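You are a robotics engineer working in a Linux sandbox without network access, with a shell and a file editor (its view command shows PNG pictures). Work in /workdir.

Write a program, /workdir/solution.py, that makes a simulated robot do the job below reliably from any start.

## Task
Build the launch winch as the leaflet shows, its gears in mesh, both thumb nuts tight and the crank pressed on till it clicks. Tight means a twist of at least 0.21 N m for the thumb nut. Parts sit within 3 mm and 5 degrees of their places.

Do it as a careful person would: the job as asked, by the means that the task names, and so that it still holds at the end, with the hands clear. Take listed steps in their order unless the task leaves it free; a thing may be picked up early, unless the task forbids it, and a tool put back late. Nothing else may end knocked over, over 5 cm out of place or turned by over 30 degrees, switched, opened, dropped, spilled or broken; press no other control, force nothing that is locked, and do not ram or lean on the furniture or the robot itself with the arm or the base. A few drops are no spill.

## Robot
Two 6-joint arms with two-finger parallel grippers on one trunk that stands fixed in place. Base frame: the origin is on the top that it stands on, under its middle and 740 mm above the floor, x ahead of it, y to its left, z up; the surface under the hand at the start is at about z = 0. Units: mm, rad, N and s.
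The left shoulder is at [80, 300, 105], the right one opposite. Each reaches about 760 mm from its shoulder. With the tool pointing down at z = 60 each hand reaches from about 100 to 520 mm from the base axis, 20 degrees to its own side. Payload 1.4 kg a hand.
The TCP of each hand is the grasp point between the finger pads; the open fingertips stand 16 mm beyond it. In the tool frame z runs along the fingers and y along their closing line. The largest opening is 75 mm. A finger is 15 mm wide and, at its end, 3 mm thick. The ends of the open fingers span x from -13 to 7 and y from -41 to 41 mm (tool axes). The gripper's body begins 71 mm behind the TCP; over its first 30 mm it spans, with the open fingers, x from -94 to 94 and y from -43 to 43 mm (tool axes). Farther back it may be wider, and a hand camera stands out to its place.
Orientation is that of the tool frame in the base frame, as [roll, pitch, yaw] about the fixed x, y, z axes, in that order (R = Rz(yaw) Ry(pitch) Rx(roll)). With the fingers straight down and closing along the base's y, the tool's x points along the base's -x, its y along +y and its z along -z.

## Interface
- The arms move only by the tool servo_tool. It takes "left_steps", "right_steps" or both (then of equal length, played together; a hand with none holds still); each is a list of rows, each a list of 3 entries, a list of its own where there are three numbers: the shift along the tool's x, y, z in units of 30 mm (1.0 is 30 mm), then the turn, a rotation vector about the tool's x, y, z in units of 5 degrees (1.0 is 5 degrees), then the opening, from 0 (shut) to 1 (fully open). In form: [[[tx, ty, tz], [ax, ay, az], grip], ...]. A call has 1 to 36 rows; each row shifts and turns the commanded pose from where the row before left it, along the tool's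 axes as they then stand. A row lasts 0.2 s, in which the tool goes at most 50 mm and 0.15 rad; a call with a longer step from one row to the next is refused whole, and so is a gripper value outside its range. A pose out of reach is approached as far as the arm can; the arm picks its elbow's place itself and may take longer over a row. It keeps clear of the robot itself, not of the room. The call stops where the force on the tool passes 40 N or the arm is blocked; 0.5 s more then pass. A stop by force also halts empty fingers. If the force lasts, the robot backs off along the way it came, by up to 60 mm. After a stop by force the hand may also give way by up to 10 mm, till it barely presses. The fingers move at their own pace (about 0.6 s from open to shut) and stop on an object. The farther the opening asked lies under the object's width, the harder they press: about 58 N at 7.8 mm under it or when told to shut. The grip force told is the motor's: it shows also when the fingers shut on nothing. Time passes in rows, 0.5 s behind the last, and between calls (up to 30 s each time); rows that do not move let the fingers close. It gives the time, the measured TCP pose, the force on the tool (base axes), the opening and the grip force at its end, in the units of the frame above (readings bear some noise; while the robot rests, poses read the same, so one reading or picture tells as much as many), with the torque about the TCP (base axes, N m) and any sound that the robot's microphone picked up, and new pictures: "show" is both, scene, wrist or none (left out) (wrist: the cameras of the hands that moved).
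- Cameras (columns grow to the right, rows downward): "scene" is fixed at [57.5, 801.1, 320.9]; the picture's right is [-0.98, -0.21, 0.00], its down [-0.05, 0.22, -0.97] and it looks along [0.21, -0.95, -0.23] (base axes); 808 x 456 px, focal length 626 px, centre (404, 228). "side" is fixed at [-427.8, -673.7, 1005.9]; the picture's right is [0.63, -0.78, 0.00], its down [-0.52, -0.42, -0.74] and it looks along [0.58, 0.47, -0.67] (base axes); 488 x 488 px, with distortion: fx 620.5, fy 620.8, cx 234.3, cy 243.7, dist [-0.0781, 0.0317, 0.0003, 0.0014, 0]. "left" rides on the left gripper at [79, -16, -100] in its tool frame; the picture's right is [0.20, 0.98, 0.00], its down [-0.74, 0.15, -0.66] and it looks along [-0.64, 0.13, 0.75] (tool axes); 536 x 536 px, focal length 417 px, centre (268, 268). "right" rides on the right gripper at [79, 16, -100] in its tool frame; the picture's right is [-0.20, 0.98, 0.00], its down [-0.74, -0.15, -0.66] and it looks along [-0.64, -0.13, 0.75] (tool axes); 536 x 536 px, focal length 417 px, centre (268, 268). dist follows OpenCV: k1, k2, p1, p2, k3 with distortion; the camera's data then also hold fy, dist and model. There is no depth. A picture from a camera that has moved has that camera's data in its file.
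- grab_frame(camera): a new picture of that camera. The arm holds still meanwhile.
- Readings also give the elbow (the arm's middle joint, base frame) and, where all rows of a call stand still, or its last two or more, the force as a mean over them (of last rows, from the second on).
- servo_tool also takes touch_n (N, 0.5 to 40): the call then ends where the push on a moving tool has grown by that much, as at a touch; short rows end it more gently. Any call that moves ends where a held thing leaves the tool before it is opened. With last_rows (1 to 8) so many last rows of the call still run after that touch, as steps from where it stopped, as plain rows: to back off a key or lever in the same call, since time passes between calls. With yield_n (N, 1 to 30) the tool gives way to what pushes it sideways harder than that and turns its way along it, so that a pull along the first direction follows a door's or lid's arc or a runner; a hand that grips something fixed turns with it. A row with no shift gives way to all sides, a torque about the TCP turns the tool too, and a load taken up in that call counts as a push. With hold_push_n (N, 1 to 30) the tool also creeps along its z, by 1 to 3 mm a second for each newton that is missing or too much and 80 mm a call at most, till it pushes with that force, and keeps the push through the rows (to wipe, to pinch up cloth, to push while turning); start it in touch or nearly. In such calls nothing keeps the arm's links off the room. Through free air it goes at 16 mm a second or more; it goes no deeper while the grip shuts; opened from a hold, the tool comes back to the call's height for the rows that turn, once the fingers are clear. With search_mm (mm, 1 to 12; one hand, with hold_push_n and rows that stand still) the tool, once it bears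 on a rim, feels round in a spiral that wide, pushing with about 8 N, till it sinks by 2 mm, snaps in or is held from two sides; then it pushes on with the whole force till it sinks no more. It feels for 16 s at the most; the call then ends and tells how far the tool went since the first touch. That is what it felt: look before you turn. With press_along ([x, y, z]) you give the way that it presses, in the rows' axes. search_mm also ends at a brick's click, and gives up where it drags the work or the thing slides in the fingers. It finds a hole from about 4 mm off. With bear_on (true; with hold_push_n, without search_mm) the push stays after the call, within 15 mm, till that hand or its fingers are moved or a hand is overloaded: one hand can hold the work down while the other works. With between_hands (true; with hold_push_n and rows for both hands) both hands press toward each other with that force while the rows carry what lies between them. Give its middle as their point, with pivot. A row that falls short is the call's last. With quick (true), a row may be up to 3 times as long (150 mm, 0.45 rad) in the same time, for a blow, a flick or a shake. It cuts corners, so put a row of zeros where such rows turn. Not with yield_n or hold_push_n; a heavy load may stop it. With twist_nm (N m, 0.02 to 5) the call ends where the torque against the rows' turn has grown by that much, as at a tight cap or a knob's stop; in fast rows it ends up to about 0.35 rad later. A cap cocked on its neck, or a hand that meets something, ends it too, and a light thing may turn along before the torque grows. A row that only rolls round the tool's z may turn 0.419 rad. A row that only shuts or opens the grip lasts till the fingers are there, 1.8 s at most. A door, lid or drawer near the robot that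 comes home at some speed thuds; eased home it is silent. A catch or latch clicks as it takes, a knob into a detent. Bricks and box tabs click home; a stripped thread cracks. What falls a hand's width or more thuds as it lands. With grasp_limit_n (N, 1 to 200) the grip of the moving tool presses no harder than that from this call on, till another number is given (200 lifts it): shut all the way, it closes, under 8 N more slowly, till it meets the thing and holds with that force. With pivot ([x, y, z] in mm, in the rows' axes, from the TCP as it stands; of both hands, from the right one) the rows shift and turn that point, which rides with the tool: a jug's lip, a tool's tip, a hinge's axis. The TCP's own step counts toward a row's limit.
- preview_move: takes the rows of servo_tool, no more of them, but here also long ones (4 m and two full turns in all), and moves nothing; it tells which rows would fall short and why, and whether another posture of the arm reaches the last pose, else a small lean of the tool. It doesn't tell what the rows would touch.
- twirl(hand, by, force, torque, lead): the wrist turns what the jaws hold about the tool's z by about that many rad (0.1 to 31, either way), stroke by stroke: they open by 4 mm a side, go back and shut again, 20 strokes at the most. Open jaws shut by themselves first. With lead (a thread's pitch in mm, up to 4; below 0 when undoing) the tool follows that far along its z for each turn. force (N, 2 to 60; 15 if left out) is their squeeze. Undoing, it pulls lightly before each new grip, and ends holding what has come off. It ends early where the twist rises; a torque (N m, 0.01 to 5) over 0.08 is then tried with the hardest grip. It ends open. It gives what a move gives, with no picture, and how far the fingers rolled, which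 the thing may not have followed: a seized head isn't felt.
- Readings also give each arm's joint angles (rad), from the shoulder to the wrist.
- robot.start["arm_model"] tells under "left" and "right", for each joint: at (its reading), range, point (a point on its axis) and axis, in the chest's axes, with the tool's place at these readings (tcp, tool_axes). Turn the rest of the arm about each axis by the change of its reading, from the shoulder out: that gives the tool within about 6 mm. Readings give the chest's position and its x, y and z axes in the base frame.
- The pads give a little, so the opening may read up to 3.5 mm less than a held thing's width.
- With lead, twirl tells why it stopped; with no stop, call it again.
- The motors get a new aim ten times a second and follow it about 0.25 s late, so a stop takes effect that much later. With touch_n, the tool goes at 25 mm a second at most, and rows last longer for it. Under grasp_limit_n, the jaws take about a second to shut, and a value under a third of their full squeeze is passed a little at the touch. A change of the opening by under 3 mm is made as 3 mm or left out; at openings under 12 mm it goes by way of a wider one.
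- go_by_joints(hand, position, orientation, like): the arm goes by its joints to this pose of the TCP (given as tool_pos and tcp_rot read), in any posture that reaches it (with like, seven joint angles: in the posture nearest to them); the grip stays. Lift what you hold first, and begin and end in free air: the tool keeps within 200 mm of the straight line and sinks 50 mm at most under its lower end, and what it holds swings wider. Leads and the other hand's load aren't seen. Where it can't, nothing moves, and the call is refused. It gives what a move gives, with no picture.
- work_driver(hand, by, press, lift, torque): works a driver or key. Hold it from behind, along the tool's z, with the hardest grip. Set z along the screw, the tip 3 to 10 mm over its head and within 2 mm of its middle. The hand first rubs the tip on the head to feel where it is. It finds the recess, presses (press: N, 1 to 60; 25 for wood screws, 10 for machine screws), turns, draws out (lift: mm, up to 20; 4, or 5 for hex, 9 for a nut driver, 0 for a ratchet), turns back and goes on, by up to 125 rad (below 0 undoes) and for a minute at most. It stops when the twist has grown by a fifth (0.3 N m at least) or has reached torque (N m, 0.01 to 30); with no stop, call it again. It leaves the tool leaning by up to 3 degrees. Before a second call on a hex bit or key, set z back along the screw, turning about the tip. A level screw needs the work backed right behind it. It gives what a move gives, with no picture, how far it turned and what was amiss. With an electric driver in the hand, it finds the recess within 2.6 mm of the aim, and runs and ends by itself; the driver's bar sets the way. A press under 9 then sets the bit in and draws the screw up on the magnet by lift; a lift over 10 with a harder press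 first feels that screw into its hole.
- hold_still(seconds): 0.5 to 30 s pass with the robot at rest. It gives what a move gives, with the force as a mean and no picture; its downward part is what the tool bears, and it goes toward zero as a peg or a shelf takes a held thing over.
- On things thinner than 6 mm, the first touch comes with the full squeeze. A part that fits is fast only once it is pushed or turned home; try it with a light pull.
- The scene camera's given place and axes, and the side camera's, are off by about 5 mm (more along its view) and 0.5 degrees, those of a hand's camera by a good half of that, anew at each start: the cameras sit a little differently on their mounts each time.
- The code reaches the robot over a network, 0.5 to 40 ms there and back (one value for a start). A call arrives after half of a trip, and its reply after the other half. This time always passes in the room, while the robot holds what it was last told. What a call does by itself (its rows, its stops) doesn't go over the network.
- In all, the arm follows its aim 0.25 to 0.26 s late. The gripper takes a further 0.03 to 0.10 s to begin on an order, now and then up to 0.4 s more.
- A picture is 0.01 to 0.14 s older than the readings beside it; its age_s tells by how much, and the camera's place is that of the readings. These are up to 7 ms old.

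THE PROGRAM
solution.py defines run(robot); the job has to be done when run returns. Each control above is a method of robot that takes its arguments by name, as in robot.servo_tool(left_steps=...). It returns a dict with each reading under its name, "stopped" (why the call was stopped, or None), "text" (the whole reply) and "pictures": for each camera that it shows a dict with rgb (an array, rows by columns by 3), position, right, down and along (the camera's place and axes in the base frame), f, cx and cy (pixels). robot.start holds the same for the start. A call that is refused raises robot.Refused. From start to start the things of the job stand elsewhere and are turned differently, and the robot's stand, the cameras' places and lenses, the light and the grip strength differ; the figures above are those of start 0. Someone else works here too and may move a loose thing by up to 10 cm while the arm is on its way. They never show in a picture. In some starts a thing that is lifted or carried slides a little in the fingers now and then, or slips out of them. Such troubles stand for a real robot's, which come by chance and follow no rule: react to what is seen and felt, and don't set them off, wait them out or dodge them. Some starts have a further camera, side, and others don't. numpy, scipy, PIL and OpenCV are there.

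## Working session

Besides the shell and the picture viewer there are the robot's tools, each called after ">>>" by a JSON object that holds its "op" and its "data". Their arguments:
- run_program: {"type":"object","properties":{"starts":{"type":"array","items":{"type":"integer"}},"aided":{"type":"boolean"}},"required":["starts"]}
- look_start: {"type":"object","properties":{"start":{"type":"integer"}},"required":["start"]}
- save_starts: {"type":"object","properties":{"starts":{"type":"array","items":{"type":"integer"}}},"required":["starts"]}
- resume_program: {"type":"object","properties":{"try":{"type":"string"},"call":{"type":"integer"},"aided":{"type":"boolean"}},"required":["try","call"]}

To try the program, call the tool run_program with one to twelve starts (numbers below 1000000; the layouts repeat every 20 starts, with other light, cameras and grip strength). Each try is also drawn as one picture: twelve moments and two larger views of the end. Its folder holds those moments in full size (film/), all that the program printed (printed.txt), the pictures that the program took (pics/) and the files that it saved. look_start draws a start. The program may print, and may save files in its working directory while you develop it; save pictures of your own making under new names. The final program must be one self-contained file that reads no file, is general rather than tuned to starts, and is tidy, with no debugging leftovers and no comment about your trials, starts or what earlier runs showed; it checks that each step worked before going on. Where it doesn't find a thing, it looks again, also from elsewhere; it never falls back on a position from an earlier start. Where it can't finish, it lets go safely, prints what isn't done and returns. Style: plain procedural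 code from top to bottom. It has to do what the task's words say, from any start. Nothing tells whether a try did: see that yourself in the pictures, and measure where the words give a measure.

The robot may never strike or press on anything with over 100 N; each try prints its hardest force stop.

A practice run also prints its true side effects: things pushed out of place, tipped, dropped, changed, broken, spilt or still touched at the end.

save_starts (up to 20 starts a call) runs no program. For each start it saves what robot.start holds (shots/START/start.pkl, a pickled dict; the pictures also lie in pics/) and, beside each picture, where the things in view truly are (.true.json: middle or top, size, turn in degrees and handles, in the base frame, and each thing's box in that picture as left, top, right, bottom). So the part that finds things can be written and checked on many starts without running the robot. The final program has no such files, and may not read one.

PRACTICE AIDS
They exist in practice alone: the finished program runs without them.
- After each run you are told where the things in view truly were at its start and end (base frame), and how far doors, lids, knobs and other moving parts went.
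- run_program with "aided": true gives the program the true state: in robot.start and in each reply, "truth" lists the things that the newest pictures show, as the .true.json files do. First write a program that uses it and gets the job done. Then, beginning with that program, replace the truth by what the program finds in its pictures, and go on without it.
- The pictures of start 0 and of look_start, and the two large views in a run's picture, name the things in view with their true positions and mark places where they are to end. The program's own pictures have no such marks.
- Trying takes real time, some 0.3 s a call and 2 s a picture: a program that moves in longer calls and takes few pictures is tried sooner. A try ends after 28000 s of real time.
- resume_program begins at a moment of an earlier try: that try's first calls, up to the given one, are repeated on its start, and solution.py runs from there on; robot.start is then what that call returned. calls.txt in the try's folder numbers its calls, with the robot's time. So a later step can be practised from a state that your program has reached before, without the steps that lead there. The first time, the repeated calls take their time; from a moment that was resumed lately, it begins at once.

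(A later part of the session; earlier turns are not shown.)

```bash
cd /workdir && ls && wc -l src/*.py && cat build.sh && cat x3.py && cat dbg.py
```

```text
__pycache__
bench.py
build.sh
cal.py
cal2.py
cal3.py
cal4.py
cal5.py
cal6.py
dbg.py
dev.py
ed.py
exp1.py
exp2.py
kin.py
mock.py
mont.py
pics
runs
shots
solution.py
src
start0
t1.py
t10.py
t11.py
t12.py
t13.py
t14.py
t15.py
t16.py
t17.py
t18.py
t19.py
t2.py
t20.py
t21.py
t22.py
t23.py
t24.py
t3.py
t4.py
t5.py
t6.py
t7.py
t8.py
t9.py
tr
trace.txt
v
vw.py
x1.py
x2.py
x3.py
x4.py
x5.py
x6.py
x7.py
   100 src/a_base.py
   168 src/b_shapes.py
   118 src/c_arm.py
   275 src/d_vision.py
   268 src/e_room.py
    50 src/f_find.py
   441 src/g_parts.py
   156 src/h_search.py
   207 src/i_plan.py
   165 src/j_hands.py
   133 src/k_fit.py
   106 src/l_fasten.py
   155 src/m_job.py
  2342 total
#!/bin/bash
# build.sh            -> final program ; build.sh x.py -> dev build
cd /workdir
python3 - "$@" <<'P'
import glob,sys
parts=[open(f).read().strip('\n') for f in sorted(glob.glob('src/[a-y]*.py'))]
if len(sys.argv)>1: parts+=[open(f).read() for f in ['dbg.py']+sys.argv[1:]]
open('solution.py','w').write('\n\n\n'.join(parts)+'\n')
P
python3 -m py_compile solution.py && wc -l solution.py
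LAST = 13
traced('check_place', lambda r, t, view, part, *a: say('check', part.kind, r, '%.2f' % part.merit, rel(part.pose)))
traced('tighten', lambda r, t, arm, free: say('tighten', r, free, twist_felt(arm)))
traced('grip_nut', lambda r, t, arm, *a: say('  grip_nut', rel(tool_now(arm)), twist_felt(arm)))
traced('set_in', lambda r, t, step: mark('set_in'))
traced('do_step', lambda r, t, step: None)
traced('recover', lambda r, t: mark('recovered'))
def job():
    if not hasattr(world, 'done'):
        persist(get_bearings); persist(survey); world.done = 0; mark('survey')
        for p in world.parts: say(p.kind, round(p.merit, 2), rel(p.pose))
    for p in world.parts:
        if p.step: p.step = next(s for s in STEPS if (s.kind, s.y) == (p.step.kind, p.step.y))
    for step in STEPS[world.done:LAST]:
        say('=== STEP', step.kind, step.y)
        persist(do_step, step)
        world.done += 1; mark('done')
    persist(clear_away)
    print('ALL DONE')
# ---- dev hook
import pickle, copy, time, traceback, os
np.set_printoptions(suppress=True, linewidth=200, precision=2)
class Logger:
    def __init__(s, robot):
        s.robot = robot; s.start = robot.start; s.Refused = robot.Refused; s.log = []; s.n = 0; s.marks = {}
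    def __getattr__(s, name):
        f = getattr(s.robot, name)
        def g(**k):
            snap = snapshot() if k.get('show') == 'wrist' else None
            t = time.time(); r = f(**k); s.n += 1
            if 'heard' in r.get('text', ''): say('   HEARD', r['text'][r['text'].index('heard'):][:60].replace('\n', ' '))
            s.log.append(dict(n=s.n, name=name, args=k, reply=r, snap=snap, real=time.time() - t))
            return r
        return g
_trace = open('trace.txt', 'w')
def say(*a): print('#%d' % world.robot.n, *a, file=_trace, flush=True)
def snapshot(): return pickle.dumps({k: v for k, v in vars(world).items() if k not in ('robot', 'reply')})
def mark(name):
    world.robot.marks[world.robot.n] = (name, snapshot()); say('MARK', name, 'clock %.0f' % world.reply['clock'])
def rel(T):
    B = inverse(board_pose()) @ T
    return '[%.1f %.1f %.1f | %.1f %.1f yaw %.1f]' % (*B[:3, 3], *(np.arcsin(B[:2, 2]) / DEG), heading(B[:3, 0]) / DEG)
def forces(arm):
    r = world.reply; return 'F%s w%.1f' % (np.round(r[arm.hand + '_contact_force'], 1), r[arm.hand + '_grip_width'])
def traced(name, after):
    f = globals()[name]
    def g(*a, **k):
        t = time.time()
        try: r = f(*a, **k)
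        except Trouble as e: say('  !', name, e); raise
        after(r, time.time() - t, *a, **k); return r
    globals()[name] = g
def _look(v, t, arm, *a, **k):
    h = arm.held
    say('look', arm.hand[0], 'pic', v.number, 'reg' if v.registered else 'NOREG', 'slip', offset(true_tool(arm, v.joints), tool_now(arm))[:3],
        *(('held %.2f' % h.found, rel(held_pose(arm)), 'inhand', offset(h.taken, h.pose) / np.r_[1, 1, 1, DEG, DEG, DEG]) if h else ('tool', rel(tool_now(arm)))), '%.1fs' % t)
def _glide(r, t, arm, tool, *a, **k):
    say('  glide err', (tool_now(arm)[:3, 3] - tool[:3, 3]), '%.1fdeg' % (np.linalg.norm(offset(tool, tool_now(arm))[3:]) / DEG), rel(held_pose(arm)) if arm.held else '', forces(arm))
def _feel(r, t, arm, tool, pace, push):
    say('  feel', pace, push, 'TOUCH(%s)' % world.reply['stopped'][:60] if r else '', 'err', (tool_now(arm)[:3, 3] - tool[:3, 3]), '%.1fdeg' % (np.linalg.norm(offset(tool, tool_now(arm))[3:]) / DEG), rel(held_pose(arm)) if arm.held else '', forces(arm))
traced('look', _look); traced('glide', _glide); traced('feel', _feel)
for _n in ('wiggle',): traced(_n, lambda r, t, arm, *a, _n=_n: say(' ', _n, world.reply['stopped'], rel(held_pose(arm)), forces(arm)))
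for _n in ('pick_up', 'bring', 'engage', 'slide_home', 'put_down'): traced(_n, lambda r, t, *a, _n=_n: mark(_n))
traced('best_relay', lambda r, t, *a: say('relay', r and (r[0].arm.hand, rel(goal_pose(r[1]))), '%.1fs' % t))
traced('follow', lambda r, t, arm, tool: say('follow', arm.hand[0], rel(tool), 'miss %.1f' % miss(arm, tool), forces(arm)))
traced('plan_carry', lambda p, t, part, *a, **k: say('plan', part.kind, rel(part.pose), p and '%s cost %.1f lean %.0f' % (p.arm.hand, p.cost, np.arctan2(-p.tool[2, 0], -p.tool[2, 2]) / DEG), '%.1fs' % t) if 'but' not in k else None)
traced('set_opening', lambda r, t, arm, o: say('  opening', o, forces(arm)))
def run(robot):
    L = Logger(robot); t0 = time.time(); world.robot = L
    try:
        if 'RESUME' in globals():
            _, log, marks = pickle.load(open('/workdir/runs/%s/log.pkl' % RESUME[0], 'rb'))
            world.axle_lost = False; world.aim = None; vars(world).update(pickle.loads(marks[RESUME[1]][1])); [vars(a).setdefault('failures', []) for a in world.arms.values()]; world.reply = robot.start; L.n = RESUME[1]
        else: begin(L)
        job()
    except Exception: say(traceback.format_exc()); print(traceback.format_exc()[-300:])
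    print('real %.0f calls %d clock %.0f' % (time.time() - t0, L.n, world.reply['clock']))
    pickle.dump((L.start, L.log, L.marks), open('log.pkl', 'wb'))
```

```bash
cd /workdir && cat src/a_base.py src/b_shapes.py src/c_arm.py
```

```text
"""Builds the launch winch with two soft arms, guided by the hand cameras.

The arms' readings are some degrees off, so every picture of the board also
corrects a model of the arm. Parts are found by colour and outline, measured
again in the fingers, and fitted with a light push. Units: mm, rad, N.
"""
from types import SimpleNamespace

import cv2
import numpy as np
from scipy.spatial import ConvexHull
from scipy.spatial.transform import Rotation

HANDS = ('right', 'left')
SIDE = {'right': -1.0, 'left': 1.0}
X, Y, Z = np.eye(3)
DOWN = np.diag([-1.0, 1.0, -1.0, 1.0])
DEG = np.pi / 180

world = SimpleNamespace()


class Trouble(Exception):
    """A step did not work."""


# ---------------------------------------------------------------- poses

def pose(position=(0, 0, 0), turn=(0, 0, 0)):
    """A 4 x 4 pose from a position and a rotation vector."""
    T = np.eye(4)
    T[:3, :3] = cv2.Rodrigues(np.array(turn, float))[0]
    T[:3, 3] = position
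    return T


def spin(axis, angle):
    return pose(turn=np.asarray(axis) * angle)


def inverse(T):
    return np.linalg.inv(T)


def carry(T, points):
    return np.asarray(points, float) @ T[:3, :3].T + T[:3, 3]


def turn_of(T):
    return Rotation.from_matrix(T[:3, :3]).as_rotvec()


def offset(A, B):
    """The shift and turn that lead from pose A to pose B, in A's axes."""
    D = inverse(A) @ B
    return np.r_[D[:3, 3], turn_of(D)]


def nudged(T, step):
    return T @ pose(step[:3], step[3:])


def shifted(T, shift):
    return pose(shift) @ T


def turned_about(T, point, turn):
    return pose(point, turn) @ pose(-np.asarray(point)) @ T


def between(A, B, share):
    return nudged(A, offset(A, B) * share)


def unit(v):
    return v / (np.linalg.norm(v, axis=-1, keepdims=True) + 1e-12)


def angle_between(a, b):
    return np.arccos(np.clip(unit(a) @ unit(b), -1, 1))


def aligned(T, axis):
    """T turned about its origin, the shortest way, till its z is that axis."""
    return turned_about(T, T[:3, 3], unit(np.cross(T[:3, 2], axis)) * angle_between(T[:3, 2], axis))


def wrapped(angle, period=2 * np.pi):
    return (angle + period / 2) % period - period / 2


def heading(v):
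    return np.arctan2(v[1], v[0])


def tool_turn(yaw, lean):
    """Fingers down, the camera looking toward yaw, the tips leaning ahead."""
    return spin(Z, yaw) @ spin(Y, -lean) @ DOWN


# ---------------------------------------------------------------- the kit

def prism(radius, low, high, at=(0, 0), half=(0, 0), teeth=0, rims='tb', step=2.0):
    """An upright cylinder, gear or rounded slab; rims tells which of its edges show."""
    return SimpleNamespace(radius=radius, low=low, high=high, at=np.array(at, float),
                           half=np.array(half, float), teeth=teeth, rims=rims, step=step)


def ring(radius, height, at=(0, 0), half=(0, 0), step=2.0):
    """A line on a surface, such as a hole's rim."""
    return prism(radius, height, height, at, half, rims='t', step=step)


BOARD_TOP, PLATE_TOP, POST_TOP, STUD_TOP = 8.6, 26.6, 72.6, 92.6
BOARD_MIDDLE, BOARD_HALF = np.array([35.0, 0.0]), np.array([150.0, 320.0])
HOLES, HOLE_DEPTH = (57.0, 17.0, -23.0, -63.0), 14.0
POSTS = (105.0, -105.0)
RACK, RACK_TOP = [(-60.0, y) for y in (178.0, 214.0, 250.0, 286.0)], 21.5
BRIDGE_REST = (123.0, 0.0, 18.6)
PEG = (130.0, 200.0)
KNOB = 23.5
TOOTH_DEPTH, TOOTH_TIP, TOOTH_ROOT = 4.05, 0.093, 0.334
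FIRST_TOOTH = {12: 0.0, 28: np.pi / 28}
WHEEL, SMALL_WHEEL = prism(30, 0.8, 7.6, teeth=28), prism(14.1, 7.6, 17.2, teeth=12, rims='t')

SHAPES = {
    'mat': [prism(1, 0, BOARD_TOP - 0.3, BOARD_MIDDLE, BOARD_HALF - 1, rims=''),
            ring(0.1, BOARD_TOP, BOARD_MIDDLE, BOARD_HALF - 4.1, step=8)],
    'frame': [prism(8.3, BOARD_TOP, PLATE_TOP - 0.3, half=(27.7, 111.7), rims='t', step=5),
              *[ring(radius, PLATE_TOP + 0.3, (0, HOLES[0])) for radius in (8.7, 12.2)],
              *[ring(radius, PLATE_TOP + 0.3, (0, HOLES[3])) for radius in (10.0, 12.9)],
              *[ring(4.8, PLATE_TOP - 0.7, (0, y), step=3) for y in HOLES],
              *[prism(8, PLATE_TOP, POST_TOP, (0, y), rims='t', step=3) for y in POSTS],
              *[prism(3.9, POST_TOP, STUD_TOP - 1, (0, y), rims='') for y in POSTS],
              prism(3, BOARD_TOP, RACK_TOP - 0.2, (-60, 232), (11, 67), rims='t', step=5),
              *[ring(5.7, RACK_TOP - 0.3, at, step=3) for at in RACK],
              *[prism(0.5, BOARD_TOP, BRIDGE_REST[2], (123, y), (19.5, 4.5), rims='') for y in (85, -85)],
              prism(4.4, BOARD_TOP, 17, PEG, rims='t')],
    'axle': [prism(5, 1.7, 68.3), ring(3.5, 70), ring(3.5, 0)],
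    'pinion': [prism(5, 1.7, 15, rims='b'), ring(3.5, 0), prism(14.1, 15.2, 22.6, teeth=12),
               prism(7.9, 22.6, 59.2, rims='t'), prism(5, 59.2, 82.5, rims='t'), ring(3.5, 84)],
    'short spacer': [prism(9, 0.4, 8.6), ring(5.4, 8.8), ring(5.4, 0.2)],
    'tall spacer': [prism(9, 0.4, 17.6), ring(5.4, 17.8), ring(5.4, 0.2)],
    'blue gear': [WHEEL, SMALL_WHEEL, prism(8, 17.2, 44.5, rims='t'), ring(5.05, 44.6)],
    'green gear': [WHEEL, SMALL_WHEEL, prism(8, 17.2, 35.5, rims='t'), ring(5.05, 35.6)],
    'drum': [WHEEL, prism(15.1, 7.6, 24.7, rims='b'), prism(19.1, 24.7, 26.5), ring(5.05, 26.7)],
    'bridge': [prism(13.1, 0.5, 6.5, half=(0, 105), rims='b', step=4), ring(13.1, 7.6, half=(0, 105), step=4),
               *[ring(5.2, 6.5, (0, y), step=3) for y in HOLES], *[ring(4.1, 6.5, (0, y), step=3) for y in POSTS],
               *[ring(radius, 8.1, (0, y), step=3) for radius in (7.8, 11.0) for y in HOLES[::3]]],
    'nut': [prism(7.6, 0.3, 5.2, rims='b'), prism(13.5, 5.2, 13.6), ring(4, 13.7)],
    'crank': [prism(10.5, 0.3, 17.7), ring(5.3, 0.1), prism(0.5, 12.4, 17.6, (19.2, 0), (9.8, 5.1)),
              prism(6.4, 21.5, 35.5, (KNOB, 0), rims=''), prism(4.4, 17.6, 39, (KNOB, 0), rims='t', step=2.5)],
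}


def tooth_radius(p, angle):
    """A gear's radius at this angle."""
    from_tooth = np.abs(wrapped((angle - FIRST_TOOTH[p.teeth]) * p.teeth)) / (2 * np.pi)
    return p.radius - TOOTH_DEPTH * np.clip((from_tooth - TOOTH_TIP) / (TOOTH_ROOT - TOOTH_TIP), 0, 1)


def side_distance(p, xy, toothed=False):
    """How far these points lie outside a prism's outline."""
    x, y = xy[..., 0] - p.at[0], xy[..., 1] - p.at[1]
    radius = tooth_radius(p, np.arctan2(y, x)) if toothed and p.teeth else p.radius
    dx, dy = np.abs(x) - p.half[0], np.abs(y) - p.half[1]
    return np.hypot(np.maximum(dx, 0), np.maximum(dy, 0)) + np.minimum(np.maximum(dx, dy), 0) - radius


def solids(kind):
    return [p for p in SHAPES[kind] if p.high > p.low]


def distance_to(kind, T, points):
    """How far these points lie outside a thing."""
    local = carry(inverse(T), points)
    nearest = np.full(local.shape[:-1], np.inf)
    for p in solids(kind):
        side = side_distance(p, local)
        end = np.maximum(p.low - local[..., 2], local[..., 2] - p.high)
        outside = np.hypot(np.maximum(side, 0), np.maximum(end, 0))
        nearest = np.minimum(nearest, outside + np.minimum(np.maximum(side, end), 0))
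    return nearest


def outline(p):
    """A prism's outline as a closed polygon, counter-clockwise."""
    if p.teeth:
        corners = np.arange(p.teeth)[:, None] + np.array([-TOOTH_ROOT, -TOOTH_TIP, TOOTH_TIP, TOOTH_ROOT])
        angle = FIRST_TOOTH[p.teeth] + corners.ravel() * 2 * np.pi / p.teeth
        return p.at + tooth_radius(p, angle)[:, None] * np.c_[np.cos(angle), np.sin(angle)]
    angle = (np.arange(64) + 0.5) * np.pi / 32
    way = np.c_[np.cos(angle), np.sin(angle)]
    return p.at + p.radius * way + np.sign(way) * p.half


def rim_samples(p):
    """Points along a prism's outline and the outline's direction there."""
    corners = outline(p)
    sides = np.roll(corners, -1, 0) - corners
    if p.teeth:
        flank = np.tile([0, 0, 2, 2], p.teeth) + 4 * np.repeat(np.arange(p.teeth), 4)
        share = np.tile([0.3, 0.75, 0.25, 0.7], p.teeth)
        return corners[flank] + share[:, None] * sides[flank], unit(sides[flank])
    ends = np.cumsum(np.linalg.norm(sides, axis=1))
    count = max(10, int(ends[-1] / p.step))
    way = (np.arange(count) + 0.5) * ends[-1] / count
    index = np.searchsorted(ends, way)
    along = unit(sides[index])
    return corners[index] + sides[index] - along * (ends[index] - way)[:, None], along


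def at_height(xy, height):
    return np.c_[xy, np.full(len(xy), float(height))]


def edges_of(kind, T, eye):
    """Points on a thing's rims and flanks as seen from the eye, with their directions, in its own axes."""
    eye = carry(inverse(T), eye)
    points, ways = [], []
    for p in SHAPES[kind]:
        xy, along = rim_samples(p)
        for rim, height in (('t', p.high), ('b', p.low)):
            if rim in p.rims:
                points.append(at_height(xy, height))
                ways.append(at_height(along, 0))
        reach = np.linalg.norm(eye[:2] - p.at)
        if p.high - p.low > 3 and not p.teeth and not p.half.any() and reach > 2 * p.radius:
            heights = np.arange(p.low + 1, p.high - 0.9, p.step)
            for angle in heading(eye[:2] - p.at) + np.array([1, -1]) * np.arccos(p.radius / reach):
                spot = p.at + p.radius * np.array([np.cos(angle), np.sin(angle)])
                points.append(np.c_[np.tile(spot, (len(heights), 1)), heights])
                ways.append(np.tile(Z, (len(heights), 1)))
    return np.vstack(points), np.vstack(ways)


def hidden_by(kind, T, eye, points, margin):
    """Which points the thing hides from the eye, were it thicker by the margin."""
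    back = inverse(T)
    start = carry(back, points)
    ray = carry(back, eye) - start
    rise = np.where(np.abs(ray[:, 2]) < 1e-6, 1e-6, ray[:, 2])
    clear = (0.8 + 3 * max(margin, 0)) / np.linalg.norm(ray, axis=1)
    hidden = np.zeros(len(start), bool)
    for p in solids(kind):
        a, b = (p.low + 0.1 - start[:, 2]) / rise, (p.high - 0.1 - start[:, 2]) / rise
        first, last = np.maximum(np.minimum(a, b), clear), np.minimum(np.maximum(a, b), 1)
        closest = ((p.at - start[:, :2]) * ray[:, :2]).sum(1) / ((ray[:, :2] ** 2).sum(1) + 1e-9)
        shares = np.c_[np.linspace(first, last, 5).T, np.clip(closest, first, last)]
        depth = side_distance(p, start[:, None, :2] + shares[..., None] * ray[:, None, :2], True).min(1)
        hidden |= (first < last) & (depth < margin)
    return hidden


# A finger's corners in tool axes, y counted from its gripping face.
FINGER = {name: np.array(corner) for name, corner in dict(
    tip_near=(6.4, 0, 14.7), tip_far=(-5.0, 0.1, 15.0), tip_back=(6.0, 2.8, 14.8), knuckle=(5.9, 7.5, -12.0),
    back=(6.2, 22.3, -48.0), pad_far=(-17.6, 0.1, 1.1), flank_far=(-52.6, 2.5, -37.5), root_near=(7.0, 3.3, -66.0),
    root_back=(6.5, 26.0, -66.0), root_far=(-78.0, 4.0, -66.0), root_far_back=(-78.0, 22.0, -66.0)).items()}
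FINGER_PIECES = (('tip_near', 'tip_far', 'tip_back', 'knuckle', 'pad_far', 'flank_far', 'root_near'),
                 ('knuckle', 'back', 'flank_far', 'root_near', 'root_back', 'root_far', 'root_far_back'))
RAIL, SLIDER = np.array([4.8, 0, -72.9]), np.array([11.2, 0, -66.7])


def finger_corners(names, side, opening):
    return (np.array([FINGER[name] for name in names]) + [0, opening / 2, 0]) * [1, side, 1]


# ---------------------------------------------------------------- the arms

JOINTS = [0, 1, 3, 4, 5, 6]
SAG = np.array([0, -0.5, 0.2, -1.5, -3.0, 0]) * DEG
ARM_DOUBT = np.r_[np.array([0.7, 1.0, 1.0, 2.0, 2.0, 2.5]) * DEG, np.array([0.01, 0.8, 0.8, 1.2, 1.5, 0.3]) * DEG,
                  [0.3, 0.3, 0.8], np.full(3, 0.2 * DEG), [1.5, 1.0, 1.0]]
JOINT_NOISE = np.array([0.06, 0.05, 0.05, 0.07, 0.1, 0.12]) * DEG
ARM_STATES = len(ARM_DOUBT)


def read_tool(hand, reply=None):
    reply = reply or world.reply
    return pose(reply[hand + '_tool_pos'], Rotation.from_euler('xyz', reply[hand + '_tcp_rot']).as_rotvec())


def axes_pose(axes, position):
    return pose(position, Rotation.from_matrix(np.array(axes).T).as_rotvec())


def make_arm(start, hand):
    """The arm's chain, from the model that the robot gives."""
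    model = start['arm_model'][hand]
    chest = axes_pose(start['chest axes'], start['chest position'])
    arm = SimpleNamespace(hand=hand, at=np.array(model['at'])[JOINTS], limits=np.array(model['range'])[JOINTS],
                          points=carry(chest, np.array(model['point'])[JOINTS]),
                          axes=unit(np.array(model['axis'])[JOINTS] @ chest[:3, :3].T),
                          tool=chest @ axes_pose(model['tool_axes'], model['tcp']), held=None, grip=1.0,
                          parked=False, grey=None, slip=np.eye(4), failures=[])
    arm.screws = [np.vstack([np.c_[np.cross(np.eye(3), axis), np.cross(point, axis)], np.zeros(4)])
                  for point, axis in zip(arm.points, arm.axes)]
    base, shoulder, elbow, wrist, cross, roll = arm.points
    centre = cross + arm.axes[4] * ((roll - cross) @ arm.axes[4])
    arm.centre = carry(inverse(arm.tool), centre)
    arm.shoulder = np.array([np.linalg.norm((shoulder - base)[:2]), shoulder[2]])
    arm.lengths = np.linalg.norm([elbow - shoulder, wrist - elbow, centre - wrist], axis=1)
    arm.signs = np.sign(np.sum(arm.axes * [Z, Y, Y, Y, X, Z], axis=1))
    arm.zero = arm.at - arm.signs * link_angles(arm, arm.tool[None])[0]
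    picture = start['pictures'][hand]
    camera = axes_pose([picture['right'], picture['down'], picture['along']], picture['position'])
    arm.mount = inverse(read_tool(hand, start)) @ camera
    arm.states = slice(HANDS.index(hand) * ARM_STATES, (HANDS.index(hand) + 1) * ARM_STATES)
    return arm


def link_angles(arm, tools):
    """The angles between the links for these tool poses; nan where they are out of reach."""
    centre = tools[:, :3, :3] @ arm.centre + tools[:, :3, 3] - arm.points[0] * [1, 1, 0]
    swing = np.arctan2(centre[:, 1], centre[:, 0])
    R = Rotation.from_rotvec(-swing[:, None] * Z).as_matrix() @ tools[:, :3, :3] @ DOWN[:3, :3]
    pitch, tip = np.arctan2(R[:, 0, 2], R[:, 2, 2]), -np.arcsin(np.clip(R[:, 1, 2], -1, 1))
    roll = np.arctan2(R[:, 1, 0], R[:, 1, 1])
    upper, fore, hand = arm.lengths
    out = np.hypot(centre[:, 0], centre[:, 1]) + hand * np.sin(pitch) - arm.shoulder[0]
    up = centre[:, 2] + hand * np.cos(pitch) - arm.shoulder[1]
    cosine = (out ** 2 + up ** 2 - upper ** 2 - fore ** 2) / (2 * upper * fore)
    bend = np.arccos(np.where(np.abs(cosine) < 1, cosine, np.nan))
    lift = np.arctan2(out, up) - np.arctan2(fore * np.sin(bend), upper + fore * np.cos(bend))
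    return np.c_[swing, lift, bend, pitch - lift - bend, tip, roll]


def joints_for(arm, tools):
    return arm.zero + arm.signs * link_angles(arm, np.reshape(tools, (-1, 4, 4)))


def chain(arm, joints):
    """The tool's pose, and each joint's point and axis, for one or many sets of joint angles."""
    T, points, axes = np.eye(4), [], []
    for i, (point, axis) in enumerate(zip(arm.points, arm.axes)):
        angle = (joints[..., i] - arm.at[i])[..., None, None]
        T = T @ (np.eye(4) + np.sin(angle) * arm.screws[i] + (1 - np.cos(angle)) * arm.screws[i] @ arm.screws[i])
        points.append(T[..., :3, :3] @ point + T[..., :3, 3])
        axes.append(T[..., :3, :3] @ axis)
    return T @ arm.tool, np.stack(points, -2), np.stack(axes, -2)


def joint_errors(arm, joints, state):
    """By how much the joints truly differ from their readings: offsets, and sag under the hand's weight."""
    T, points, axes = chain(arm, joints)
    levers = np.cross(axes, (T @ [-30, 0, -130, 1])[..., None, :3] - points)[..., 2] / 300
    return state[:6] + (SAG + state[6:12]) * levers


def true_tool(arm, joints, state=None):
    state = world.state[arm.states] if state is None else state
    return shifted(chain(arm, joints + joint_errors(arm, joints, state))[0], state[18:21])


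def readings_for(arm, tools):
    """What the joints read when the tool truly has these poses; nan where they are out of reach."""
    state = world.state[arm.states]
    joints = joints_for(arm, shifted(tools, -state[18:21]))
    return joints - joint_errors(arm, joints - state[:6], state)


def leeway(arm, joints):
    """How far the nearest joint is from the end of its range."""
    return np.nan_to_num(np.minimum(joints - arm.limits[:, 0], arm.limits[:, 1] - joints), nan=-1).min(-1)


def joints_now(arm):
    return joints_for(arm, read_tool(arm.hand))[0]


def tool_now(arm):
    """The tool's true pose: the model's, and what the last picture showed it to be off by."""
    return arm.slip @ true_tool(arm, joints_now(arm))


def camera_mount(arm, state=None):
    state = world.state[arm.states] if state is None else state
    return nudged(arm.mount, state[12:18])


def board_pose(state=None):
    x, y, z, yaw = (world.state if state is None else state)[-4:]
    return pose((x, y, z), Z * yaw)
```

```bash
cd /workdir && cat src/i_plan.py src/j_hands.py
```

```text
# ---------------------------------------------------------------- planning a carry

ANY_WAY, LENGTHWISE = np.arange(0, 360, 15) * DEG, np.array([0, 180]) * DEG


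def grip(width, height, beyond, at=0.0, turn=None, headings=ANY_WAY):
    """A place to hold a part by: its width, its axes in the part's, and how far beyond the TCP it lies."""
    return SimpleNamespace(width=width, frame=pose((at, 0, height), 0 * Z if turn is None else turn), beyond=beyond,
                           headings=headings, flat=turn is not None)


GRIPS = {
    'axle': [grip(10, 52, 5), grip(10, 60, 11), grip(10, 42, 11)],
    'pinion': [grip(15.8, 50, 5), grip(10, 75, 11), grip(15.8, 45, 11)],
    'short spacer': [grip(18, 6.3, 11.5)],
    'tall spacer': [grip(18, 11, 8)],
    'blue gear': [grip(16, 33, 5), grip(16, 38, 9)],
    'green gear': [grip(16, 28, 7.5), grip(16, 31, 10)],
    'drum': [grip(38.2, 25.6, 7), grip(38.2, 25.6, 10), grip(30.2, 16, 9)],
    'bridge': [grip(26, 4, beyond, turn=Z * np.pi / 2, headings=LENGTHWISE) for beyond in (8, 11)],
    'nut': [grip(27, 9.4, 9.5)],
    'crank': [grip(12.8, 30, 11, KNOB), grip(21, 12, 8, headings=LENGTHWISE),
              *[grip(17.6, 9, 9, turn=X * side * np.pi / 2, headings=LENGTHWISE) for side in (1, -1)]],
}
LEANS, BEST_LEAN = range(-176, 181, 8), 8 * DEG
EITHER_WAY_UP = ('axle', 'short spacer', 'tall spacer')
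# From what tilt, in degrees, a part surely settles on its foot when it is let go.
SETTLES = {'blue gear': 48, 'green gear': 52, 'drum': 48, 'nut': 20, 'short spacer': 35}
GAP, HOVER = 7.0, 24.0


def make_goal(T, entry, headings=ANY_WAY, period=0.0):
    """Where a part is to go, how far above that it starts to engage, and how it may be turned there.

    If its turn about its own axis matters, period tells after what angle it fits again.
    """
    return SimpleNamespace(at=inverse(board_pose()) @ T, entry=entry, headings=headings, period=period)


def goal_pose(goal):
    return board_pose() @ goal.at


def plain_pose(part):
    """A part's pose without the turn about its own axis, where that doesn't matter for a grasp."""
    if part.kind in ('bridge', 'crank') or part.pose[2, 2] < -0.9:
        return part.pose
    return aligned(pose(part.pose[:3, 3]), part.pose[:3, 2])


def way_out(tools):
    """The direction nearest to straight up in which the open fingers can leave a part."""
    closing = tools[..., :3, 1]
    return unit(Z - closing * closing[..., 2:])


def moved_out(tools, distance):
    tools = tools.copy()
    tools[..., :3, 3] += distance * way_out(tools)
    return tools


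def tips_lack(arm, tools, opening, things):
    """How much higher these tool poses have to be for the fingertips to clear what is under them."""
    tips = hand_balls(arm, opening)[:24]
    return np.maximum(1.2 - np.minimum(room_over_ground(tools, tips), room_from(things, tools, tips)), 0)


def awkwardness(arm, stages, opening, things):
    """A cost for each of many tool poses, taken through these stages; inf where out of reach or blocked."""
    balls = hand_balls(arm, opening)
    tips, rest = balls[balls[:, 2] > 8], balls[balls[:, 2] <= 8]
    joints = [readings_for(arm, tools) for tools in stages]
    slack = np.min([leeway(arm, each) for each in joints], axis=0)
    costs = np.where(slack > JOINT_MARGIN, 0.15 / np.maximum(slack, 0.01), np.inf)
    room = np.full(len(costs), 30.0)
    for tools, each in zip(stages, joints):
        live = np.isfinite(costs)
        if live.any():
            at = tools[live]
            room[live] = np.min([room[live], room_from(things, at, rest), room_over_ground(at, rest),
                                 room_in_bounds(at, rest) + 8, room_from_robot(arm, each[live]) / 2 + 3], axis=0)
            touching = np.minimum(room_from(things, at, tips), room_over_ground(at, tips)) < 0.2
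            costs[np.flatnonzero(live)[touching | (room[live] < 2.5)]] = np.inf
    lean = np.arctan2(-stages[0][:, 2, 0], -stages[0][:, 2, 2])
    costs += sum(setback(arm, tools) for tools in (stages[0], stages[-1]))
    return costs + 6 / np.maximum(room, 1) + np.abs(lean - BEST_LEAN) / (32 * DEG) + 3 * np.abs(stages[0][:, 2, 1])


def best_place(arm, in_hand, width, goal, things):
    """The cost and the part's pose for the best way to bring it, held like this, to its goal."""
    seats = np.array([turned_about(goal_pose(goal), goal_pose(goal)[:3, 3], angle * Z) for angle in goal.headings])
    tools = seats @ inverse(in_hand)
    lack = np.minimum(tips_lack(arm, tools, width + GAP, things), 4.0)
    stages = [shifted(tools, up * Z) for up in np.linspace(0, goal.entry + HOVER, 3 + int(goal.entry / 20))]
    stages[0][:, 2, 3] += lack
    costs = awkwardness(arm, stages, width + GAP, things) + lack / 2
    lens = SimpleNamespace(**vars(arm.lens))
    lens.mask = hand_mask(lens, arm, width)
    marks = carry(board_pose(), edges_of('frame', np.eye(4), 500 * Z)[0][::4])
    for i in np.flatnonzero(np.isfinite(costs)):
        camera = shifted(tools[i], goal.entry * Z) @ camera_mount(arm)
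        near = np.linalg.norm(marks - camera[:3, 3], axis=1) < 300
        costs[i] += 20 / (10 + (in_sight(lens, project(lens, camera, marks)) & near).sum())
    return costs.min(), seats[costs.argmin()]


def best_carry(part, goal, arms=None, but=None):
    """The easiest way for one hand to take a part to its goal, or None."""
    things, plain, best = obstacles(but or part), plain_pose(part), None
    options = [(abs(lean * DEG - BEST_LEAN) / (16 * DEG) * is_level(plain) + 0.6 * min(rank, 1), rank, lean, hold)
               for lean in LEANS for rank, hold in enumerate(GRIPS[part.kind])]
    for least, rank, lean, hold in sorted(options, key=lambda option: option[0]):
        if best and best.cost < least + 0.9:
            break
        tools = plain @ hold.frame @ np.array([tool_turn(yaw, lean * DEG) for yaw in hold.headings]) @ pose(-hold.beyond * Z)
        tools = tools[(tools[:, 2, 2] < -0.5) & (np.abs(tools[:, 2, 1]) < 0.5)]
        for arm in (arms or world.arms.values()) if len(tools) else ():
            lack = tips_lack(arm, tools, hold.width + 2 * GAP, things)
            picks = moved_out(tools, lack[:, None])
            fitting = (lack < 3.5) & (room_from([(part.kind, plain)], picks, hand_balls(arm, hold.width + 3)) > 0.5)
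            if not fitting.any():
                continue
            picks, lack = picks[fitting], lack[fitting]
            costs = awkwardness(arm, [moved_out(picks, up) for up in (0, 18, 40)], hold.width + 2 * GAP, things)
            alike = picks[:, :3, 0] @ tool_now(arm)[:3, 0]
            costs += 0.6 * min(rank, 1) + lack / 4 + 0.2 * (1 - alike) - 0.7 * (alike > np.cos(6 * DEG))
            for i in np.argsort(costs)[:3 if part.kind in ('crank', 'bridge') else 1]:
                if costs[i] < (best.cost if best else np.inf):
                    cost = costs[i] + best_place(arm, inverse(picks[i]) @ plain, hold.width, goal, things)[0]
                    if cost < (best.cost if best else np.inf):
                        best = SimpleNamespace(cost=cost, arm=arm, tool=picks[i], pose=part.pose, hold=hold)
    return best


def plan_carry(part, goal, arms=None, but=None):
    """The best carry; a lying part whose ends are alike is taken to lie whichever way round suits better."""
    plan = best_carry(part, goal, arms, but)
    if part.kind in EITHER_WAY_UP and abs(part.pose[2, 2]) < 0.7:
        twin = new_part(part.kind, part.pose @ pose(2 * middle_of(part.kind), np.pi * X))
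        other = best_carry(twin, goal, arms, but or part)
        if other and (not plan or other.cost < plan.cost):
            plan = other
    return plan


def free_spots(part):
    """Spots on the mat where a part has room round it."""
    spots = np.array([board_pose() @ pose((*xy, BOARD_TOP)) for xy in BOARD_MIDDLE + grid(300, 20)
                      if (np.abs(xy - BOARD_MIDDLE) < BOARD_HALF - 45).all()])
    girth = max(p.radius for p in solids(part.kind)) if part.pose[2, 2] > 0.5 else 30
    return spots[room_from(obstacles(but=part), spots, np.array([[0, 0, 8, girth], [0, 0, 40, girth]])) > 22, :3, 3]


def resting(kind, turn, spot):
    """A part in this orientation with its middle over a spot that it rests on."""
    T = pose(-carry(turn, middle_of(kind))) @ turn
    return shifted(T, spot - part_balls(kind, T)[:, 2].min() * Z)


def stopovers(part, spot, outward):
    """Ways to set a part down on a free spot: each a goal, and the pose that the part then settles in."""
    def tilted(tilt, way):
        T = resting(part.kind, spin(Z, outward + way) @ spin(Y, tilt * DEG), spot)
        return make_goal(T, 0, headings=(0,))

    if part.kind == 'bridge':
        rest = board_pose() @ pose(BRIDGE_REST)
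        return [(make_goal(rest, 0, (0,), 2 * np.pi), rest)]
    stops = [(make_goal(pose(spot), 0), pose(spot))] if part.kind not in ('axle', 'crank') else []
    lying = pose(turn=turn_of(plain_pose(part)))
    for way in (0, np.pi) if lying[2, 2] < 0.7 else ():
        if part.kind in SETTLES:
            stops.append((tilted(SETTLES[part.kind], way), pose(spot)))
        if part.kind != 'crank' and lying[2, 2] < -0.8:
            stops.append((tilted(TILTS[part.kind][-2], way), None))
        else:
            T = resting(part.kind, spin(Z, outward + way - heading(lying[:3, 2])) @ lying, spot)
            stops.append((make_goal(T, 0, (0,), 2 * np.pi * (part.kind == 'crank')), T))
    return stops


def best_relay(part, goal):
    """A carry to a free spot from where the part can go on to its goal or is nearer to that, and the spot's goal; or None."""
    def reach(point):
        return np.array([np.linalg.norm((point - arm.points[0])[:2]) for arm in world.arms.values()])

    def stretch(spot):
        ends = place_of(part), goal_pose(goal)[:3, 3]
        return sum(np.maximum(reach(spot), reach(end)).min() + 0.3 * abs(reach(spot)[reach(end).argmin()] - 320)
                   for end in ends) + 0.1 * np.linalg.norm(spot - ends[0])

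    foot = list(world.arms.values())[reach(goal_pose(goal)[:3, 3]).argmin()].points[0]
    tried, relays = [], []
    for spot in sorted(free_spots(part), key=stretch):
        if len(tried) == 8 or len(tried) > 1 and any(cost < 50 for cost, _, _ in relays):
            break
        if any(np.linalg.norm(spot - other) < 55 for other in tried):
            continue
        tried.append(spot)
        for stop, settled in stopovers(part, spot, heading(spot - foot)):
            first = plan_carry(part, stop)
            second = first and settled is not None and plan_carry(new_part(part.kind, settled), goal, but=part)
            if first:
                tilt = 1.0 if settled is None else 1.1 - settled[2, 2]
                relays.append((first.cost + (2 * second.cost if second else 100 + 20 * tilt + stretch(spot) / 20), first, stop))
    return min(relays, key=lambda relay: relay[0])[1:] if relays else None
# ---------------------------------------------------------------- taking hold

def centred(in_hand, hold):
    """The axes of the held spot once the fingers have shut on it, and the part's pose in the hand then."""
    T = in_hand @ hold.frame
    T = aligned(T, unit(T[:3, 2] * [1, 0, 1]))
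    T[1, 3] = 0
    spot = axes_pose([np.cross(Y, T[:3, 2]), Y, T[:3, 2]], T[:3, 3])
    if hold.flat:
        T = spot @ spin(Z, np.pi * (T[1, 1] < 0))
    return spot, T @ inverse(hold.frame)


def doubt_about(spot, T, spread):
    """The covariance, in a pose's own axes, for shifts and turns of this spread in another spot's axes."""
    M = inverse(T) @ spot
    A = np.kron(np.eye(2), M[:3, :3])
    A[:3, 3:] = np.cross(M[:3, 3], M[:3, :3].T).T
    return A @ np.diag(np.square(spread)) @ A.T


def slides_seen(view, kind, in_hand, spot, down):
    """The poses that a part has most likely slid or swung to between the fingers."""
    mount = camera_mount(view.arm)
    points, ways = edges_of(kind, in_hand, mount[:3, 3])
    shown = ~hidden_by(kind, in_hand, mount[:3, 3], carry(in_hand, points), -0.15)
    points, ways = (each[shown][::1 + shown.sum() // 130] for each in (points, ways))
    down = unit(down * [1, 0, 1])
    shifts = np.array([way * (down + aside * np.cross(Y, down)) for way in np.arange(-6, 26, 0.8) for aside in np.arange(-3, 4) * 0.06])
    trials = []
    for angle in np.arange(-30, 31, 1.5):
        T = spot @ spin(Y, angle * DEG) @ inverse(spot) @ in_hand
        normals = pixels_and_normals(view, inverse(T) @ mount, points, ways)[1]
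        moved = carry(T, points) + shifts[:, None]
        pixels, weights = project(view, mount, moved), before_hand(view, mount, moved) * rarity(normals)
        step = np.linalg.norm(sample(view.tones, pixels + 1.5 * normals) - sample(view.tones, pixels - 1.5 * normals), axis=2)
        scores = (np.minimum(step, 1.0) * weights).sum(1) / (weights.sum(1) + 0.2) - 0.001 * abs(angle)
        trials.append((scores.max(), shifted(T, shifts[scores.argmax()])))
    return [T for _, T in sorted(trials, key=lambda trial: -trial[0])[:3]]


def measure_held(view):
    """Fits the held part in the picture, also where it has slid in the fingers."""
    held = view.arm.held
    tool, others = view.camera @ inverse(camera_mount(view.arm)), things_in(view, but=held)
    yaw = 0.4 if held.hold.flat else 5

    def fit(start, centre, slide, turn):
        spot, centre = centred(centre, held.hold)
        doubt = doubt_about(spot, centre, (slide, 0.3, slide, 0.4 * DEG, turn * DEG, yaw * DEG))
        T, found = fit_part(view, held.kind, tool @ start, doubt, others, tool @ centre)
        return found, inverse(tool) @ T

    held.found, T = fit(held.pose, held.taken, 1.0, 1.5)
    if held.found < 0.7:
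        starts = slides_seen(view, held.kind, held.pose, centred(held.pose, held.hold)[0], -tool[2, :3])
        found, slid = max([fit(start, start, 1.0, 2.0) for start in starts] + [(0, T)], key=lambda each: each[0])
        if found > max(held.found + 0.15, 0.55):
            held.found, held.taken, T = found, slid, slid
    if held.found > 0.45:
        held.pose = T


def look(arm, about=True):
    """Takes a picture and brings what is known of the arm, its load and (if asked) the loose parts up to date."""
    view = photograph(arm)
    if arm.held:
        measure_held(view)
    view.registered = world.board_found and register(view) > 0 or arm.grey is None and find_board(view)
    if view.registered:
        arm.slip = view.camera @ inverse(true_tool(arm, view.joints) @ camera_mount(arm))
        balance_white(view)
    view.camera = tool_now(arm) @ camera_mount(arm)
    if arm.grey is not None:
        view.paints = paints(view)
        if about:
            see_parts(view)
            see_axles(view)
            if world.axle_lost:
                see_stray_axles(view)
    return view


def held_pose(arm):
    return tool_now(arm) @ arm.held.pose


def seen_again(view, part):
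    """The part as a close picture shows it. If the frame is out of sight, its height corrects the arm's."""
    seen = [other for other in loose_parts(part.kind) if other.view == view.number
            and np.linalg.norm(place_of(other) - place_of(part)) < 130]
    if not any(other is part for other in seen):
        world.missed = place_of(part)
        if part.view != view.number:
            forget(part)
    if not seen:
        raise Trouble(f'the {part.kind} is not where it was')
    part = min(seen, key=lambda other: np.linalg.norm(place_of(other) - place_of(part)))
    points = part_balls(part.kind, part.pose)[:, :3]
    gap = (points[:, 2] - support_at(part.kind, points)).min() - 0.4
    if not view.registered and abs(gap) < 7:
        view.arm.slip, part.pose = shifted(view.arm.slip, -gap * Z), shifted(part.pose, -gap * Z)
    return part


def reach_down(arm, tool):
    """Brings the open fingers round a part, feeling their way."""
    glide(arm, moved_out(tool, 28))
    for out in (12, 4, 0, 0):
        if miss(arm, tool) > 1.0 and feel(arm, moved_out(tool, out), 4, 9):
            rise(arm, 2.5)
            if miss(arm, tool) > 6:
                raise Trouble('the fingers met something over the part')
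            break
    if world.reply[arm.hand + '_contact_force'][2] > 3.5:
        rise(arm, 2)


def close_on(arm, part, hold):
    """Shuts the fingers on a part, a second time if the picture doesn't show it square between them."""
    for last in (False, True):
        in_hand = centred(inverse(tool_now(arm)) @ part.pose, hold)[1]
        arm.held = SimpleNamespace(kind=part.kind, pose=in_hand, taken=in_hand, hold=hold, found=0.0,
                                   fingers=finger_depths(arm, hold.width))
        set_opening(arm, 0)
        if not holding(arm):
            raise Trouble(f'the {part.kind} is not in the fingers')
        look(arm, about=False)
        if last or arm.held.found + FAINT.get(part.kind, 0) > 0.61:
            return
        set_opening(arm, hold.width + GAP)


def pick_up(part, goal, plan):
    """Takes a part by the planned grasp, after a close look, and lifts it clear."""
    arm, kind = plan.arm, part.kind
    for _ in range(4):
        arm.grip = (plan.hold.width + 2 * GAP + 16) / FULL_OPENING
        travel(arm, moved_out(plan.tool, 40))
        part = seen_again(look(arm), part)
        plan = plan_carry(part, goal, [arm]) if part.kind == kind else None
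        if plan is None:
            raise Trouble(f'the {kind} cannot be taken as it lies')
        if miss(arm, moved_out(plan.tool, 40)) < 20:
            break
    else:
        raise Trouble(f'the {kind} does not hold still')
    part.pose, arm.grip = plan.pose, (plan.hold.width + 2 * GAP) / FULL_OPENING
    reach_down(arm, plan.tool)
    forget(part)
    close_on(arm, part, plan.hold)
    for out, pace in ((18, 6), (22, 12)):
        glide(arm, moved_out(tool_now(arm), out), pace)
    if not holding(arm):
        raise Trouble(f'the {kind} has left the fingers')


def let_go(arm, up):
    """Opens the fingers and lifts the hand clear; the part is taken to be where it was held."""
    part = new_part(arm.held.kind, held_pose(arm))
    set_opening(arm, arm.held.hold.width + GAP)
    arm.held = None
    world.parts.append(part)
    glide(arm, moved_out(tool_now(arm), up), 8)
    return part
```

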